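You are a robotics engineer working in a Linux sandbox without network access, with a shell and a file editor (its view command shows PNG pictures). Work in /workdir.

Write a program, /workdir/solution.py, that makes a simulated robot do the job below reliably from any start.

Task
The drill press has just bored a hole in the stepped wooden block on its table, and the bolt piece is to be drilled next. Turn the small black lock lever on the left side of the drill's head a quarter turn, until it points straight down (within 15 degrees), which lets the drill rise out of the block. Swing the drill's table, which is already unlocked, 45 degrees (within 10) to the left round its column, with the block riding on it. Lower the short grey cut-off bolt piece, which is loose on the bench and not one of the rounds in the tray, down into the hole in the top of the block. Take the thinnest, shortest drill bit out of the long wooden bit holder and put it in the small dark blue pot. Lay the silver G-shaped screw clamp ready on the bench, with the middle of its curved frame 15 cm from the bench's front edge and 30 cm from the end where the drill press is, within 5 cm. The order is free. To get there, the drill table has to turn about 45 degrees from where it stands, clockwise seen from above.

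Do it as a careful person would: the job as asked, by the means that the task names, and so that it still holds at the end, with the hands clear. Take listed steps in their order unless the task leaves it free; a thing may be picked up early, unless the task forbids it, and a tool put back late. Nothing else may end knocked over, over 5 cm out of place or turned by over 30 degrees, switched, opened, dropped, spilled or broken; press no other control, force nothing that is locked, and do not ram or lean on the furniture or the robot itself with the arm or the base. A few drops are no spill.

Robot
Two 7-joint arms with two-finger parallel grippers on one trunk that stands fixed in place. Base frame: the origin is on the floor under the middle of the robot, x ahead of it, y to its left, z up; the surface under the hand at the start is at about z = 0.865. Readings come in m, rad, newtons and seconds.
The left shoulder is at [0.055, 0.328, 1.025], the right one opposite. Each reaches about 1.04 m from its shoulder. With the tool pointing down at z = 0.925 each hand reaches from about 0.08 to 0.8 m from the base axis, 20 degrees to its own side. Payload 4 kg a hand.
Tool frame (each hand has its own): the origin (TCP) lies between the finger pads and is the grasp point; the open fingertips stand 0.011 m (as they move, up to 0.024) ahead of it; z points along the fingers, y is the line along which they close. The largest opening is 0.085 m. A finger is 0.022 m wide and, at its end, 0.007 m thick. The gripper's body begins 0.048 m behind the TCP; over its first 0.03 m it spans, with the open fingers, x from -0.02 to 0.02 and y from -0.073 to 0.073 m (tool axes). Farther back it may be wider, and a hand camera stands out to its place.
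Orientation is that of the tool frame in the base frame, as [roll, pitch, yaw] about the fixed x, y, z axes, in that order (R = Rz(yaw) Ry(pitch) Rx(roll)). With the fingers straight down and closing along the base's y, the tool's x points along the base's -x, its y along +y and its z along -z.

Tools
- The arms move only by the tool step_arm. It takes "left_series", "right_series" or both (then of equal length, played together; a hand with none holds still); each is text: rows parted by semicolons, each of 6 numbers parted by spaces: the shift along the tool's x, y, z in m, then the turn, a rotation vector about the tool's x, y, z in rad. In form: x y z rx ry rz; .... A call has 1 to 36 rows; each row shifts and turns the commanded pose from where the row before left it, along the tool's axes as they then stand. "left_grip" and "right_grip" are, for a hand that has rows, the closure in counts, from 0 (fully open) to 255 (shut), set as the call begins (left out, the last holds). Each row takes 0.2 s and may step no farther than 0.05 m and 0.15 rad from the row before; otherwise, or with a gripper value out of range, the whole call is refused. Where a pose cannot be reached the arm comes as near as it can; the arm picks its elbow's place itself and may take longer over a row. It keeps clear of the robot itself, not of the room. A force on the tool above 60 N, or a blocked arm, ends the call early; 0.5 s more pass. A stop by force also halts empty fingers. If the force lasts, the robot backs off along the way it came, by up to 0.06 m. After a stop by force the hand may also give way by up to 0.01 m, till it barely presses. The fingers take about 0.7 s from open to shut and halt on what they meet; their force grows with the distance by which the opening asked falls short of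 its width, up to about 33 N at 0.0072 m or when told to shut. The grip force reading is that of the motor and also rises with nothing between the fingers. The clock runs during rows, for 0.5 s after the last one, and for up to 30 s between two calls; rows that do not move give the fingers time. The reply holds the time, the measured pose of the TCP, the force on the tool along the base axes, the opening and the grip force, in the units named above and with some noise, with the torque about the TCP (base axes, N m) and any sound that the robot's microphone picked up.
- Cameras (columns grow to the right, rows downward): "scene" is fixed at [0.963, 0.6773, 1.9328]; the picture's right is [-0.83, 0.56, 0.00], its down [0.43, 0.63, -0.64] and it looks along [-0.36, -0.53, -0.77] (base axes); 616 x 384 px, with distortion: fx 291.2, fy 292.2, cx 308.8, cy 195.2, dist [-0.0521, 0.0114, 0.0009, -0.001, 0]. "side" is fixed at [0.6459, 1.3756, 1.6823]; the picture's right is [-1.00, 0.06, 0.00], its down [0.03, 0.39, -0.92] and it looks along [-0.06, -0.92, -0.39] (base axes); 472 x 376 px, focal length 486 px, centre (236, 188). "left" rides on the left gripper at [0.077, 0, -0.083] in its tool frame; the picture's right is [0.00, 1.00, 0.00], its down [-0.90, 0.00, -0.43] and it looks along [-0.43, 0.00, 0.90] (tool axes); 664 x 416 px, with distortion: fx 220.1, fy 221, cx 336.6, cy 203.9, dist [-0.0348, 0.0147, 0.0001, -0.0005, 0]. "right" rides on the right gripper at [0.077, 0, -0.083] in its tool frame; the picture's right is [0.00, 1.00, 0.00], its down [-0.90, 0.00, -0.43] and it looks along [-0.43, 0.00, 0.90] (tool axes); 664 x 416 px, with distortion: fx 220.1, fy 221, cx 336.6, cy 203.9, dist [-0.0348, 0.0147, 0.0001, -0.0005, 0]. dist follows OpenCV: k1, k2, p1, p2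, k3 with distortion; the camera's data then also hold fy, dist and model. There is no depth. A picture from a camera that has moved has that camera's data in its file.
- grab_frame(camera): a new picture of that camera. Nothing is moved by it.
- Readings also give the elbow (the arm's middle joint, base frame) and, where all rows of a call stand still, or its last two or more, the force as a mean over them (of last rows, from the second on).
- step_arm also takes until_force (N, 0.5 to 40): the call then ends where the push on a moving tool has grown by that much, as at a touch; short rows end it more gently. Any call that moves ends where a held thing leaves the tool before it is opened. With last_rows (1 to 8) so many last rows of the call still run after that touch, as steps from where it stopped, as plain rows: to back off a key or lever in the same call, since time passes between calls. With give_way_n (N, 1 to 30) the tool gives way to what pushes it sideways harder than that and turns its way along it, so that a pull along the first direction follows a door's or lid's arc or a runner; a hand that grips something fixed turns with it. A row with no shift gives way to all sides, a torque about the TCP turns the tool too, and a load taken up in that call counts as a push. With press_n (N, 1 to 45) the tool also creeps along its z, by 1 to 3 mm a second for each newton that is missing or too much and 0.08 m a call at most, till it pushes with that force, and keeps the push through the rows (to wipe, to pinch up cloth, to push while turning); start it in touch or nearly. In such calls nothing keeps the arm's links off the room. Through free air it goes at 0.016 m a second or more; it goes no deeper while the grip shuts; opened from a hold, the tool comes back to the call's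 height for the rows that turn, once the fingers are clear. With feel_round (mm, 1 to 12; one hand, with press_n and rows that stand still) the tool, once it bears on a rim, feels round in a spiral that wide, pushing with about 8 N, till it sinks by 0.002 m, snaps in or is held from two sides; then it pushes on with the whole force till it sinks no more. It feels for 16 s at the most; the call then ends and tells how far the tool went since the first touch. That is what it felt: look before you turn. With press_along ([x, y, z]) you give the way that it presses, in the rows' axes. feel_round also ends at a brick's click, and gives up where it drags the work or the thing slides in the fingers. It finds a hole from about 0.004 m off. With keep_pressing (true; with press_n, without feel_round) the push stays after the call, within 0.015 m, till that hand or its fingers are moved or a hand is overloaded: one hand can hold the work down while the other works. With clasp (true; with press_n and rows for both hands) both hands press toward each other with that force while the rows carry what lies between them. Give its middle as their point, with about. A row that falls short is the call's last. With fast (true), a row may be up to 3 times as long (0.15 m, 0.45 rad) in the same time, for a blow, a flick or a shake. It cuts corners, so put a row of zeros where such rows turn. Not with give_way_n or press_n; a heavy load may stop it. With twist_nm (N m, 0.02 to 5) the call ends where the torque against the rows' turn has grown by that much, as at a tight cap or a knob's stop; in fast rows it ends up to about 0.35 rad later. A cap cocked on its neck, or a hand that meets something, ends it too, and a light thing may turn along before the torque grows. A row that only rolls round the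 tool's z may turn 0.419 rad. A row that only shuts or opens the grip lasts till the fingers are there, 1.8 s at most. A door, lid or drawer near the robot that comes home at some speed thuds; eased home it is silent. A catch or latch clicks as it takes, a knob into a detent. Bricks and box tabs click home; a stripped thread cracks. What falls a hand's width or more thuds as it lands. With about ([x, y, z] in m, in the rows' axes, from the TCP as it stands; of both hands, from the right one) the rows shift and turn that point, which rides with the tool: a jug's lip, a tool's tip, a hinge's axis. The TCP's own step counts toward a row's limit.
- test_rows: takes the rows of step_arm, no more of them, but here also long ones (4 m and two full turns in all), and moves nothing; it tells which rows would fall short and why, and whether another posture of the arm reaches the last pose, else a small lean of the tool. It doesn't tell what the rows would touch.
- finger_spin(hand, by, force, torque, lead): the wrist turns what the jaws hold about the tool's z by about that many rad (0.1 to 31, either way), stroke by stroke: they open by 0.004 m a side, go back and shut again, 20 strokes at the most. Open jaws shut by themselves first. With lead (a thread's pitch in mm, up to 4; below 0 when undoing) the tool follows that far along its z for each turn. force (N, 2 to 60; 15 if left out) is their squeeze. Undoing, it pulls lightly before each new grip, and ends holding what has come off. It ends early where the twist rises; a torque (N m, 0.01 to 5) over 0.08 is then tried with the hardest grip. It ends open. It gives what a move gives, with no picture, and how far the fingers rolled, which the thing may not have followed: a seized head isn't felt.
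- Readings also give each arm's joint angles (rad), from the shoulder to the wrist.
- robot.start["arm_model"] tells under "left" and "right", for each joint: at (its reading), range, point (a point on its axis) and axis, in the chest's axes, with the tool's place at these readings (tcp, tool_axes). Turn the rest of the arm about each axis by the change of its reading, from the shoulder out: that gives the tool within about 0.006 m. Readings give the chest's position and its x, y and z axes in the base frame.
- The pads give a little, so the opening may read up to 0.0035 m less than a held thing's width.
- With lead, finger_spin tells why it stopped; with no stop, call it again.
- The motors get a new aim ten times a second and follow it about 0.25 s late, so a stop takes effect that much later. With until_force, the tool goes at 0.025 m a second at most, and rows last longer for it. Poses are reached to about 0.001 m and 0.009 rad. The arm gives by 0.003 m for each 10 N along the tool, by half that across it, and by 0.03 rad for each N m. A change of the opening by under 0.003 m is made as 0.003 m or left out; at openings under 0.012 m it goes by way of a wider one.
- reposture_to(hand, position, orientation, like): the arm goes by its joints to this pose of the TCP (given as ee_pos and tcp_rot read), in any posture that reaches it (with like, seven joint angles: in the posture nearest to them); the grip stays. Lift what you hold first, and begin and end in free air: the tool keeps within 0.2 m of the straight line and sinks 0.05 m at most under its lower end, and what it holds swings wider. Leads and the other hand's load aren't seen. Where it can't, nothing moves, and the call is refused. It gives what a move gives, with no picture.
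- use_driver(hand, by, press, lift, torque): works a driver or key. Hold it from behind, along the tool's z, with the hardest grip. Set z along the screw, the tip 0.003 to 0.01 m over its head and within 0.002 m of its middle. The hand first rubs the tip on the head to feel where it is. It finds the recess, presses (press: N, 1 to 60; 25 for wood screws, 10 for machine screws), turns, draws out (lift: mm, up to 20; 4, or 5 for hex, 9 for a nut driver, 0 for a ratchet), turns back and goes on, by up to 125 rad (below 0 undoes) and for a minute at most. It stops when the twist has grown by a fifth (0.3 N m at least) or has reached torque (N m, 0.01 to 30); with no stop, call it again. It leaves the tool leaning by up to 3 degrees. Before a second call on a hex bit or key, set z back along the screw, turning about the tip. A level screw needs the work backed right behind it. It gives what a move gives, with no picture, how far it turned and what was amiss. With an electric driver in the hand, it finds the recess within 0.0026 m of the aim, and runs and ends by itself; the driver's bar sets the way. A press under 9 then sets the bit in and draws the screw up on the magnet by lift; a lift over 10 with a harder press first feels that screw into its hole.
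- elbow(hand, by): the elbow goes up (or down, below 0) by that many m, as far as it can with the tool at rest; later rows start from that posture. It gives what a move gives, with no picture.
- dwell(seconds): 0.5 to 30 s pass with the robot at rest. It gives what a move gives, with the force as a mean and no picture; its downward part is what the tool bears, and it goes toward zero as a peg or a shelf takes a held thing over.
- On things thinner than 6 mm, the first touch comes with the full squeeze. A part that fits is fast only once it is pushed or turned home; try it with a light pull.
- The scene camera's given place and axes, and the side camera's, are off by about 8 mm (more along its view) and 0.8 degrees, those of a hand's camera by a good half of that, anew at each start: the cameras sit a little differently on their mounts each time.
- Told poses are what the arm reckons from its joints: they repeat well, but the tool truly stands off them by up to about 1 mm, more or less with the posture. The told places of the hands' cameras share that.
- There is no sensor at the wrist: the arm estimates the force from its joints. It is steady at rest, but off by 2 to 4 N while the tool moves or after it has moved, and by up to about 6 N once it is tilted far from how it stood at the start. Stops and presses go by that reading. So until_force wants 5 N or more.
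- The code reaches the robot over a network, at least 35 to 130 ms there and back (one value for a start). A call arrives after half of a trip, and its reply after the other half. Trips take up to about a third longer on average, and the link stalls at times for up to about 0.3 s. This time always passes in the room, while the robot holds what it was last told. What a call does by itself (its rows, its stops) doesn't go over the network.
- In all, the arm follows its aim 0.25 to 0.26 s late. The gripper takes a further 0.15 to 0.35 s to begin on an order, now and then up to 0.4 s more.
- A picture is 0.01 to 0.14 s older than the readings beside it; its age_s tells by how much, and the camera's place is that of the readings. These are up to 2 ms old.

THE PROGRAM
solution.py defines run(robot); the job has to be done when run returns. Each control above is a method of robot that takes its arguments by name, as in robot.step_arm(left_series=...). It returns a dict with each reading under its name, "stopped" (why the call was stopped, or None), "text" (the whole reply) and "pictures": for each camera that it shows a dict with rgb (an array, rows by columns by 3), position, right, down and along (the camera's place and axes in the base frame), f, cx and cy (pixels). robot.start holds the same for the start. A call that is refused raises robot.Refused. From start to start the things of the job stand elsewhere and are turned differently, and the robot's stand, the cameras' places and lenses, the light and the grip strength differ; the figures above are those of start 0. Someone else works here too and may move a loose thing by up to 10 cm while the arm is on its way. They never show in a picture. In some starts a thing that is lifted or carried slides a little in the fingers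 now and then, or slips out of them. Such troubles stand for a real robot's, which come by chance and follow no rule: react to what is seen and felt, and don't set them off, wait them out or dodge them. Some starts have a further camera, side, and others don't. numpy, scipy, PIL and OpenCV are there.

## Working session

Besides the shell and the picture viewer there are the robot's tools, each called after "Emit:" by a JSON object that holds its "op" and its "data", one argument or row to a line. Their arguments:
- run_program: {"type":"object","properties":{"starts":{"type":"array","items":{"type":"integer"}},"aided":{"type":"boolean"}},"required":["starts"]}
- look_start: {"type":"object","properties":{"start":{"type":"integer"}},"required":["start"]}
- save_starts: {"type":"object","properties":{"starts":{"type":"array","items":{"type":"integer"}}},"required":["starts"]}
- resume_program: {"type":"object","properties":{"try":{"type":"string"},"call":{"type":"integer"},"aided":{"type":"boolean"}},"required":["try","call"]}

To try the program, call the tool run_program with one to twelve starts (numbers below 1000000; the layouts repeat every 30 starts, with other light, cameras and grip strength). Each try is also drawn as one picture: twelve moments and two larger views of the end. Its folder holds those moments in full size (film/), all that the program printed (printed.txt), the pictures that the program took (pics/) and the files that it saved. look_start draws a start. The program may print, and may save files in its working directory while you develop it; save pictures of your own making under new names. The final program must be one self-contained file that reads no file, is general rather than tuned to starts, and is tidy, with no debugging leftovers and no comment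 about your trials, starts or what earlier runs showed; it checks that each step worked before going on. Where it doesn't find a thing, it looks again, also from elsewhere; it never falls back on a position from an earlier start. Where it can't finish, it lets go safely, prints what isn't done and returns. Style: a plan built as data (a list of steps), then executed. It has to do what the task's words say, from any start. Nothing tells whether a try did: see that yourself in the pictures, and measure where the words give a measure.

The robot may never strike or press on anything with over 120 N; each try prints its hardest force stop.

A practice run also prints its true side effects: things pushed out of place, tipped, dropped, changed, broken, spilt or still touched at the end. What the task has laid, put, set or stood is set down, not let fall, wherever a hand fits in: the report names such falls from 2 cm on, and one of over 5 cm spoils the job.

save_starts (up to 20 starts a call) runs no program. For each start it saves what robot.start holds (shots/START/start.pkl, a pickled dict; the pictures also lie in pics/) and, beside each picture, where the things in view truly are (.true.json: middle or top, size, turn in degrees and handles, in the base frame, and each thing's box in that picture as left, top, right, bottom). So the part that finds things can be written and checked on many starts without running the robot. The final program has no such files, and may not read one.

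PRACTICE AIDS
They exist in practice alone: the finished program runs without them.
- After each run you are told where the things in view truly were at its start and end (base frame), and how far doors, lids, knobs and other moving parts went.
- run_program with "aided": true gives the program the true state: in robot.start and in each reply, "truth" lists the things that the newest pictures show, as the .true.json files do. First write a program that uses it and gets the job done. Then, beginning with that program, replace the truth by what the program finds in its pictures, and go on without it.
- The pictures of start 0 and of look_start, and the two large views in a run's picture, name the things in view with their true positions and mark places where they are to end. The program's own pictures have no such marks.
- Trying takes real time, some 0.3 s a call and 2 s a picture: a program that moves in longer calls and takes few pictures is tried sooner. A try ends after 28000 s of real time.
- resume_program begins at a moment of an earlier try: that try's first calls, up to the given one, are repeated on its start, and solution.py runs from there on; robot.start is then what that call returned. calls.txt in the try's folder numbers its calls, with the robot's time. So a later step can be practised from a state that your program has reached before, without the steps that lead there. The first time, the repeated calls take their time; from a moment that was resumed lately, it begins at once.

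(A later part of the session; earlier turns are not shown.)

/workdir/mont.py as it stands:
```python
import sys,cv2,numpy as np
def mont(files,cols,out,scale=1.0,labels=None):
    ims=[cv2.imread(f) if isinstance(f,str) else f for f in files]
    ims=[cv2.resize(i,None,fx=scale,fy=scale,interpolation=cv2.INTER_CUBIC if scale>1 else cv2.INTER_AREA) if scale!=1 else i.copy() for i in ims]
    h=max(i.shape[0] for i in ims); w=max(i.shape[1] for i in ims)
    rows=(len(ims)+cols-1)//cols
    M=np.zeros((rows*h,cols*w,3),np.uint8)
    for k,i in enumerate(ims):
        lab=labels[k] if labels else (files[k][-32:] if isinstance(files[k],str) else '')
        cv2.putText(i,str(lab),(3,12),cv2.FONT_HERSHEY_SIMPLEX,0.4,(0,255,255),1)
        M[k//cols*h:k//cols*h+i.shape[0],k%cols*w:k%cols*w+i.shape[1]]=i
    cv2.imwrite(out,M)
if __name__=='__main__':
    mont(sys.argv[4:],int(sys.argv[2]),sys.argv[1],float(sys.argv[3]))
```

Emit:
{"op": "run_program", "data": {
  "starts": [225,226,227,228,229]
}}

```text
start 225: the program ran to its end; ended at 451 s after 221 calls; force stops 0; side effects: none; picture: runs/069_start225/film.png
truly, at the start (base frame, m): quill lock lever middle [0.61, -0.253, 1.272], turned to 90.0 degrees (shut 0.0, open 90.0); drill table middle [0.676, -0.297, 0.978], turned to 0.0 degrees (shut 0.0, open 60.0); cut-off bolt piece middle [0.425, 0.046, 0.878], turned -143.0 degrees; holding block bore top [0.652, -0.311, 1.009], turned -90.0 degrees; 3 mm drill bit middle [0.91, 0.436, 0.903], turned 30.0 degrees; dip pot middle [1.017, 0.059, 0.89], turned -13.0 degrees; rusty screw clamp middle [0.551, 0.211, 0.877], turned -93.0 degrees; workbench top [0.65, 0.54, 0.865], turned -90.0 degrees; chuck sleeve middle [0.652, -0.311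, 1.155], turned to 0.0 degrees (shut -290.0, open 700.0); 9.5 mm drill bit middle [0.652, -0.311, 1.089], turned -90.0 degrees; speed dial middle [0.582, -0.317, 1.319], turned to -0.0 degrees (shut 0.0, open 220.0); chuck collar middle [0.652, -0.311, 1.179], turned to -0.0 degrees (shut 0.0, open 360.0); vice screw middle [0.57, 0.369, 0.908], turned to -0.0 degrees (shut -4200.0, open 3540.0); quill middle [0.652, -0.311, 1.256], slid to -0.0 (shut -0.036, open 0.014); split holding block middle [0.652, -0.305, 1.01], turned -90.0 degrees; clamp pad middle [0.513, 0.201, 0.877], slid to 0.0 (shut -0.034, open 0.058)
truly, at the end (base frame, m): quill lock lever middle [0.635, -0.251, 1.247], turned to -0.0 degrees (shut 0.0, open 90.0); drill table middle [0.708, -0.224, 0.978], turned to 44.7 degrees (shut 0.0, open 60.0); cut-off bolt piece middle [0.675, -0.22, 1.023], turned -103.0 degrees; holding block bore top [0.675, -0.22, 1.009], turned -138.0 degrees; dip pot middle [1.017, 0.059, 0.89], turned -13.0 degrees; rusty screw clamp middle [0.34, -0.088, 0.877], turned -92.0 degrees; workbench top [0.65, 0.54, 0.865], turned -90.0 degrees; vice jaw middle [0.57, 0.46, 0.897], slid to -0.0 (shut -0.035, open 0.03); drill vice middle [0.57, 0.447, 0.893], turned -90.0 degrees; vice screw middle [0.57, 0.369, 0.908], turned to -0.0 degrees (shut -4200.0, open 3540.0); feed handle middle [0.692, -0.393, 1.298], turned to -121.3 degrees (shut -122.0, open 48.0)
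truly, parts that move: quill lock lever turns from 0 (shut) to 90 (open) degrees: 90 at the start, -0 to 90 on the way, -0 at the end; drill table turns from 0 (shut) to 60 (open) degrees: 0 at the start, 0 to 44.7 on the way, 44.7 at the end; chuck sleeve turns from -290 (shut) to 700 (open) degrees: 0 at the start, 0 to 0 on the way, 0 at the end; speed dial turns from 0 (shut) to 220 (open) degrees: -0 at the start, -0 to -0 on the way, -0 at the end; chuck collar turns from 0 (shut) to 360 (open) degrees: -0 at the start, -0 to -0 on the way, -0 at the end; vice screw turns from -4200 (shut) to 3540 (open) degrees: -0 at the start, -0 to -0 on the way, -0 at the end; quill slides from -36 (shut) to 14 (open) mm: -0 at the start, -36 to -0 on the way, -36 at the end; clamp pad slides from -34 (shut) to 58 (open) mm: 0 at the start, 0 to 0 on the way, 0 at the end
The job is done.

start 226: the program ran to its end; ended at 453 s after 236 calls; force stops 0; side effects: none; picture: runs/069_start226/film.png
truly, at the start (base frame, m): quill lock lever middle [0.61, -0.153, 1.272], turned to 90.0 degrees (shut 0.0, open 90.0); drill table middle [0.676, -0.197, 0.978], turned to 0.0 degrees (shut 0.0, open 60.0); cut-off bolt piece middle [0.327, -0.033, 0.878], turned 37.0 degrees; holding block bore top [0.652, -0.211, 1.009], turned -90.0 degrees; dip pot middle [0.714, 0.23, 0.89], turned 141.0 degrees; rusty screw clamp middle [0.552, 0.245, 0.877], turned -90.0 degrees; workbench top [0.65, 0.64, 0.865], turned -90.0 degrees; stop button middle [0.592, -0.235, 1.289], slid to -0.0 (shut 0.0, open 0.004); start button middle [0.589, -0.197, 1.289], slid to -0.0 (shut 0.0, open 0.004); chuck sleeve middle [0.652, -0.211, 1.155], turned to 0.0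 degrees (shut -290.0, open 700.0); speed dial middle [0.582, -0.217, 1.319], turned to -0.0 degrees (shut 0.0, open 220.0); clamp pad middle [0.515, 0.234, 0.877], slid to 0.0 (shut -0.034, open 0.058); 9.5 mm drill bit middle [0.652, -0.211, 1.089], turned -90.0 degrees; chuck collar middle [0.652, -0.211, 1.179], turned to -0.0 degrees (shut 0.0, open 360.0); vice screw middle [0.57, 0.469, 0.908], turned to -0.0 degrees (shut -4200.0, open 3540.0); quill middle [0.652, -0.211, 1.256], slid to -0.0 (shut -0.036, open 0.014)
truly, at the end (base frame, m): quill lock lever middle [0.635, -0.151, 1.247], turned to -0.0 degrees (shut 0.0, open 90.0); drill table middle [0.707, -0.124, 0.978], turned to 44.3 degrees (shut 0.0, open 60.0); cut-off bolt piece middle [0.676, -0.12, 1.023], turned 70.0 degrees; holding block bore top [0.676, -0.12, 1.009], turned -138.0 degrees; dip pot middle [0.714, 0.23, 0.89], turned 141.0 degrees; rusty screw clamp middle [0.34, 0.015, 0.877], turned -85.0 degrees; workbench top [0.65, 0.64, 0.865], turned -90.0 degrees; vice jaw middle [0.57, 0.56, 0.897], slid to -0.0 (shut -0.035, open 0.03); drill vice middle [0.57, 0.547, 0.893], turned -90.0 degrees; vice screw middle [0.57, 0.469, 0.908], turned to -0.0 degrees (shut -4200.0, open 3540.0); pine offcut middle [0.55, 0.79, 0.875], turned -78.0 degrees; pine packer middle [0.64, 0.78, 0.881], turned -98.0 degrees; middle bench drawer middle [0.401, 0.57, 0.743], slid to 0.0 (shut 0.0, open 0.34)
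truly, parts that move: quill lock lever turns from 0 (shut) to 90 (open) degrees: 90 at the start, -0 to 90 on the way, -0 at the end; drill table turns from 0 (shut) to 60 (open) degrees: 0 at the start, 0 to 44.3 on the way, 44.3 at the end; stop button slides from 0 (shut) to 4 (open) mm: -0 at the start, -0 to -0 on the way, -0 at the end; start button slides from 0 (shut) to 4 (open) mm: -0 at the start, -0 to -0 on the way, -0 at the end; chuck sleeve turns from -290 (shut) to 700 (open) degrees: 0 at the start, 0 to 0 on the way, 0 at the end; speed dial turns from 0 (shut) to 220 (open) degrees: -0 at the start, -0 to -0 on the way, -0 at the end; clamp pad slides from -34 (shut) to 58 (open) mm: 0 at the start, 0 to 0 on the way, 0 at the end; chuck collar turns from 0 (shut) to 360 (open) degrees: -0 at the start, -0 to -0 on the way, -0 at the end
lay the clamp ready: the clamp did not come between the fingers
The job is done.

start 227: the program ran to its end; ended at 452 s after 218 calls; force stops 0; side effects: none; picture: runs/069_start227/film.png
truly, at the start (base frame, m): quill lock lever middle [0.66, -0.453, 1.272], turned to 90.0 degrees (shut 0.0, open 90.0); drill table middle [0.726, -0.497, 0.978], turned to 0.0 degrees (shut 0.0, open 60.0); cut-off bolt piece middle [0.488, -0.35, 0.878], turned -3.0 degrees; holding block bore top [0.702, -0.511, 1.009], turned -90.0 degrees; dip pot middle [0.778, -0.074, 0.89], turned -126.0 degrees; rusty screw clamp middle [0.602, -0.055, 0.877], turned -90.0 degrees; workbench top [0.7, 0.34, 0.865], turned -90.0 degrees; vice jaw middle [0.62, 0.26, 0.897], slid to -0.0 (shut -0.035, open 0.03); start button middle [0.639, -0.497, 1.289], slid to -0.0 (shut 0.0, open 0.004); clamp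 screw middle [0.565, -0.161, 0.878], turned to -0.0 degrees (shut -6120.0, open 10440.0); drill vice middle [0.62, 0.247, 0.893], turned -90.0 degrees; speed dial middle [0.632, -0.517, 1.319], turned to -0.0 degrees (shut 0.0, open 220.0); vice screw middle [0.62, 0.169, 0.908], turned to -0.0 degrees (shut -4200.0, open 3540.0); stop button middle [0.642, -0.535, 1.289], slid to -0.0 (shut 0.0, open 0.004); chuck sleeve middle [0.702, -0.511, 1.155], turned to 0.0 degrees (shut -290.0, open 700.0); pine offcut middle [0.6, 0.49, 0.875], turned -78.0 degrees
truly, at the end (base frame, m): quill lock lever middle [0.685, -0.451, 1.247], turned to -0.0 degrees (shut 0.0, open 90.0); drill table middle [0.758, -0.424, 0.978], turned to 44.4 degrees (shut 0.0, open 60.0); cut-off bolt piece middle [0.738, -0.416, 1.023], turned 9.0 degrees; holding block bore top [0.738, -0.416, 1.009], turned -137.0 degrees; 3 mm drill bit middle [0.781, -0.061, 0.897], turned 13.0 degrees; dip pot middle [0.778, -0.074, 0.89], turned -126.0 degrees; rusty screw clamp middle [0.389, -0.278, 0.877], turned -89.0 degrees; workbench top [0.7, 0.34, 0.865], turned -90.0 degrees; stop button middle [0.642, -0.535, 1.289], slid to -0.0 (shut 0.0, open 0.004); speed dial middle [0.632, -0.517, 1.319], turned to -0.0 degrees (shut 0.0, open 220.0); start button middle [0.639, -0.497, 1.289], slid to -0.0 (shut 0.0, open 0.004); chuck sleeve middle [0.702, -0.511, 1.191], turned to 0.0 degrees (shut -290.0, open 700.0); chuck collar middle [0.702, -0.511, 1.215], turned to -0.0 degrees (shut 0.0, open 360.0); 9.5 mm drill bit middle [0.702, -0.511, 1.125], turned -90.0 degrees; quill middle [0.702, -0.511, 1.292], slid to -0.036 (shut -0.036, open 0.014); feed handle middle [0.742, -0.593, 1.298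], turned to -121.3 degrees (shut -122.0, open 48.0)
truly, parts that move: quill lock lever turns from 0 (shut) to 90 (open) degrees: 90 at the start, -0 to 90 on the way, -0 at the end; drill table turns from 0 (shut) to 60 (open) degrees: 0 at the start, 0 to 44.4 on the way, 44.4 at the end; vice jaw slides from -35 (shut) to 30 (open) mm: -0 at the start, -0 to -0 on the way, -0 at the end; start button slides from 0 (shut) to 4 (open) mm: -0 at the start, -0 to -0 on the way, -0 at the end; clamp screw turns from -6120 (shut) to 10440 (open) degrees: -0 at the start, -0 to -0 on the way, -0 at the end; speed dial turns from 0 (shut) to 220 (open) degrees: -0 at the start, -0 to -0 on the way, -0 at the end; vice screw turns from -4200 (shut) to 3540 (open) degrees: -0 at the start, -0 to -0 on the way, -0 at the end; stop button slides from 0 (shut) to 4 (open) mm: -0 at the start, -0 to -0 on the way, -0 at the end
The job is done.

start 228: the program ran to its end; ended at 462 s after 238 calls; force stops 0; side effects: none; picture: runs/069_start228/film.png
truly, at the start (base frame, m): quill lock lever middle [0.71, -0.303, 1.272], turned to 90.0 degrees (shut 0.0, open 90.0); drill table middle [0.776, -0.347, 0.978], turned to 0.0 degrees (shut 0.0, open 60.0); cut-off bolt piece middle [0.679, -0.177, 0.878], turned 61.0 degrees; holding block bore top [0.752, -0.361, 1.009], turned -90.0 degrees; dip pot middle [0.747, 0.072, 0.89], turned -20.0 degrees; rusty screw clamp middle [0.652, 0.095, 0.877], turned -90.0 degrees; workbench top [0.75, 0.49, 0.865], turned -90.0 degrees; start button middle [0.689, -0.347, 1.289], slid to -0.0 (shut 0.0, open 0.004); stop button middle [0.692, -0.385, 1.289], slid to -0.0 (shut 0.0, open 0.004);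 speed dial middle [0.682, -0.367, 1.319], turned to -0.0 degrees (shut 0.0, open 220.0); vice screw middle [0.67, 0.319, 0.908], turned to -0.0 degrees (shut -4200.0, open 3540.0); chuck sleeve middle [0.752, -0.361, 1.155], turned to 0.0 degrees (shut -290.0, open 700.0); 9.5 mm drill bit middle [0.752, -0.361, 1.089], turned -90.0 degrees; chuck collar middle [0.752, -0.361, 1.179], turned to -0.0 degrees (shut 0.0, open 360.0); vice jaw middle [0.67, 0.41, 0.897], slid to -0.0 (shut -0.035, open 0.03); drill vice middle [0.67, 0.397, 0.893], turned -90.0 degrees
truly, at the end (base frame, m): quill lock lever middle [0.735, -0.301, 1.247], turned to -0.0 degrees (shut 0.0, open 90.0); drill table middle [0.81, -0.272, 0.978], turned to 45.9 degrees (shut 0.0, open 60.0); cut-off bolt piece middle [0.788, -0.259, 1.023], turned 52.0 degrees; holding block bore top [0.788, -0.259, 1.009], turned -139.0 degrees; 3 mm drill bit middle [0.747, 0.073, 0.9], turned -47.0 degrees; dip pot middle [0.747, 0.072, 0.89], turned -20.0 degrees; rusty screw clamp middle [0.445, -0.141, 0.877], turned -69.0 degrees; workbench top [0.75, 0.49, 0.865], turned -90.0 degrees; pine offcut middle [0.65, 0.64, 0.875], turned -78.0 degrees
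truly, parts that move: quill lock lever turns from 0 (shut) to 90 (open) degrees: 90 at the start, -0 to 90 on the way, -0 at the end; drill table turns from 0 (shut) to 60 (open) degrees: 0 at the start, 0 to 45.9 on the way, 45.9 at the end; start button slides from 0 (shut) to 4 (open) mm: -0 at the start, -0 to -0 on the way, -0 at the end; stop button slides from 0 (shut) to 4 (open) mm: -0 at the start, -0 to -0 on the way, -0 at the end; speed dial turns from 0 (shut) to 220 (open) degrees: -0 at the start, -0 to -0 on the way, -0 at the end; vice screw turns from -4200 (shut) to 3540 (open) degrees: -0 at the start, -0 to -0 on the way, -0 at the end; chuck sleeve turns from -290 (shut) to 700 (open) degrees: 0 at the start, 0 to 0 on the way, 0 at the end; chuck collar turns from 0 (shut) to 360 (open) degrees: -0 at the start, -0 to -0 on the way, -0 at the end
lay the clamp ready: the clamp is no longer where it was seen
The job is done.

start 229: the program ran to its end; ended at 634 s after 336 calls; force stops 0; side effects: none; picture: runs/069_start229/film.png
truly, at the start (base frame, m): quill lock lever middle [0.66, -0.153, 1.272], turned to 90.0 degrees (shut 0.0, open 90.0); drill table middle [0.726, -0.197, 0.978], turned to 0.0 degrees (shut 0.0, open 60.0); cut-off bolt piece middle [0.733, -0.067, 0.878], turned -17.0 degrees; holding block bore top [0.702, -0.211, 1.009], turned -90.0 degrees; dip pot middle [0.773, 0.211, 0.89], turned 161.0 degrees; rusty screw clamp middle [0.602, 0.245, 0.877], turned -90.0 degrees; workbench top [0.7, 0.64, 0.865], turned -90.0 degrees; clamp pad middle [0.565, 0.234, 0.877], slid to 0.0 (shut -0.034, open 0.058); start button middle [0.639, -0.197, 1.289], slid to -0.0 (shut 0.0, open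 0.004); speed dial middle [0.632, -0.217, 1.319], turned to -0.0 degrees (shut 0.0, open 220.0); chuck sleeve middle [0.702, -0.211, 1.155], turned to 0.0 degrees (shut -290.0, open 700.0); 9.5 mm drill bit middle [0.702, -0.211, 1.089], turned -90.0 degrees; chuck collar middle [0.702, -0.211, 1.179], turned to -0.0 degrees (shut 0.0, open 360.0); vice screw middle [0.62, 0.469, 0.908], turned to -0.0 degrees (shut -4200.0, open 3540.0); clamp screw middle [0.565, 0.139, 0.878], turned to -0.0 degrees (shut -6120.0, open 10440.0); quill middle [0.702, -0.211, 1.256], slid to -0.0 (shut -0.036, open 0.014)
truly, at the end (base frame, m): quill lock lever middle [0.685, -0.151, 1.247], turned to -0.0 degrees (shut 0.0, open 90.0); drill table middle [0.759, -0.123, 0.978], turned to 45.4 degrees (shut 0.0, open 60.0); holding block bore top [0.729, -0.123, 1.009], turned -135.0 degrees; dip pot middle [0.773, 0.211, 0.89], turned 161.0 degrees; rusty screw clamp middle [0.39, 0.012, 0.877], turned -90.0 degrees; workbench top [0.7, 0.64, 0.865], turned -90.0 degrees; vice jaw middle [0.62, 0.56, 0.897], slid to -0.0 (shut -0.035, open 0.03); drill vice middle [0.62, 0.547, 0.893], turned -90.0 degrees; vice screw middle [0.62, 0.469, 0.908], turned to -0.0 degrees (shut -4200.0, open 3540.0)
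truly, parts that move: quill lock lever turns from 0 (shut) to 90 (open) degrees: 90 at the start, -0 to 90 on the way, -0 at the end; drill table turns from 0 (shut) to 60 (open) degrees: 0 at the start, 0 to 45.4 on the way, 45.4 at the end; clamp pad slides from -34 (shut) to 58 (open) mm: 0 at the start, 0 to 0 on the way, 0 at the end; start button slides from 0 (shut) to 4 (open) mm: -0 at the start, -0 to -0 on the way, -0 at the end; speed dial turns from 0 (shut) to 220 (open) degrees: -0 at the start, -0 to -0 on the way, -0 at the end; chuck sleeve turns from -290 (shut) to 700 (open) degrees: 0 at the start, 0 to 0 on the way, 0 at the end; chuck collar turns from 0 (shut) to 360 (open) degrees: -0 at the start, -0 to -0 on the way, -0 at the end; vice screw turns from -4200 (shut) to 3540 (open) degrees: -0 at the start, -0 to -0 on the way, -0 at the end
lower the bolt into the hole: the bolt slipped out of the fingers
put the bit in the pot: the bit slipped out of the fingers
lay the clamp ready: the clamp slipped out of the fingers
The job is done.
```

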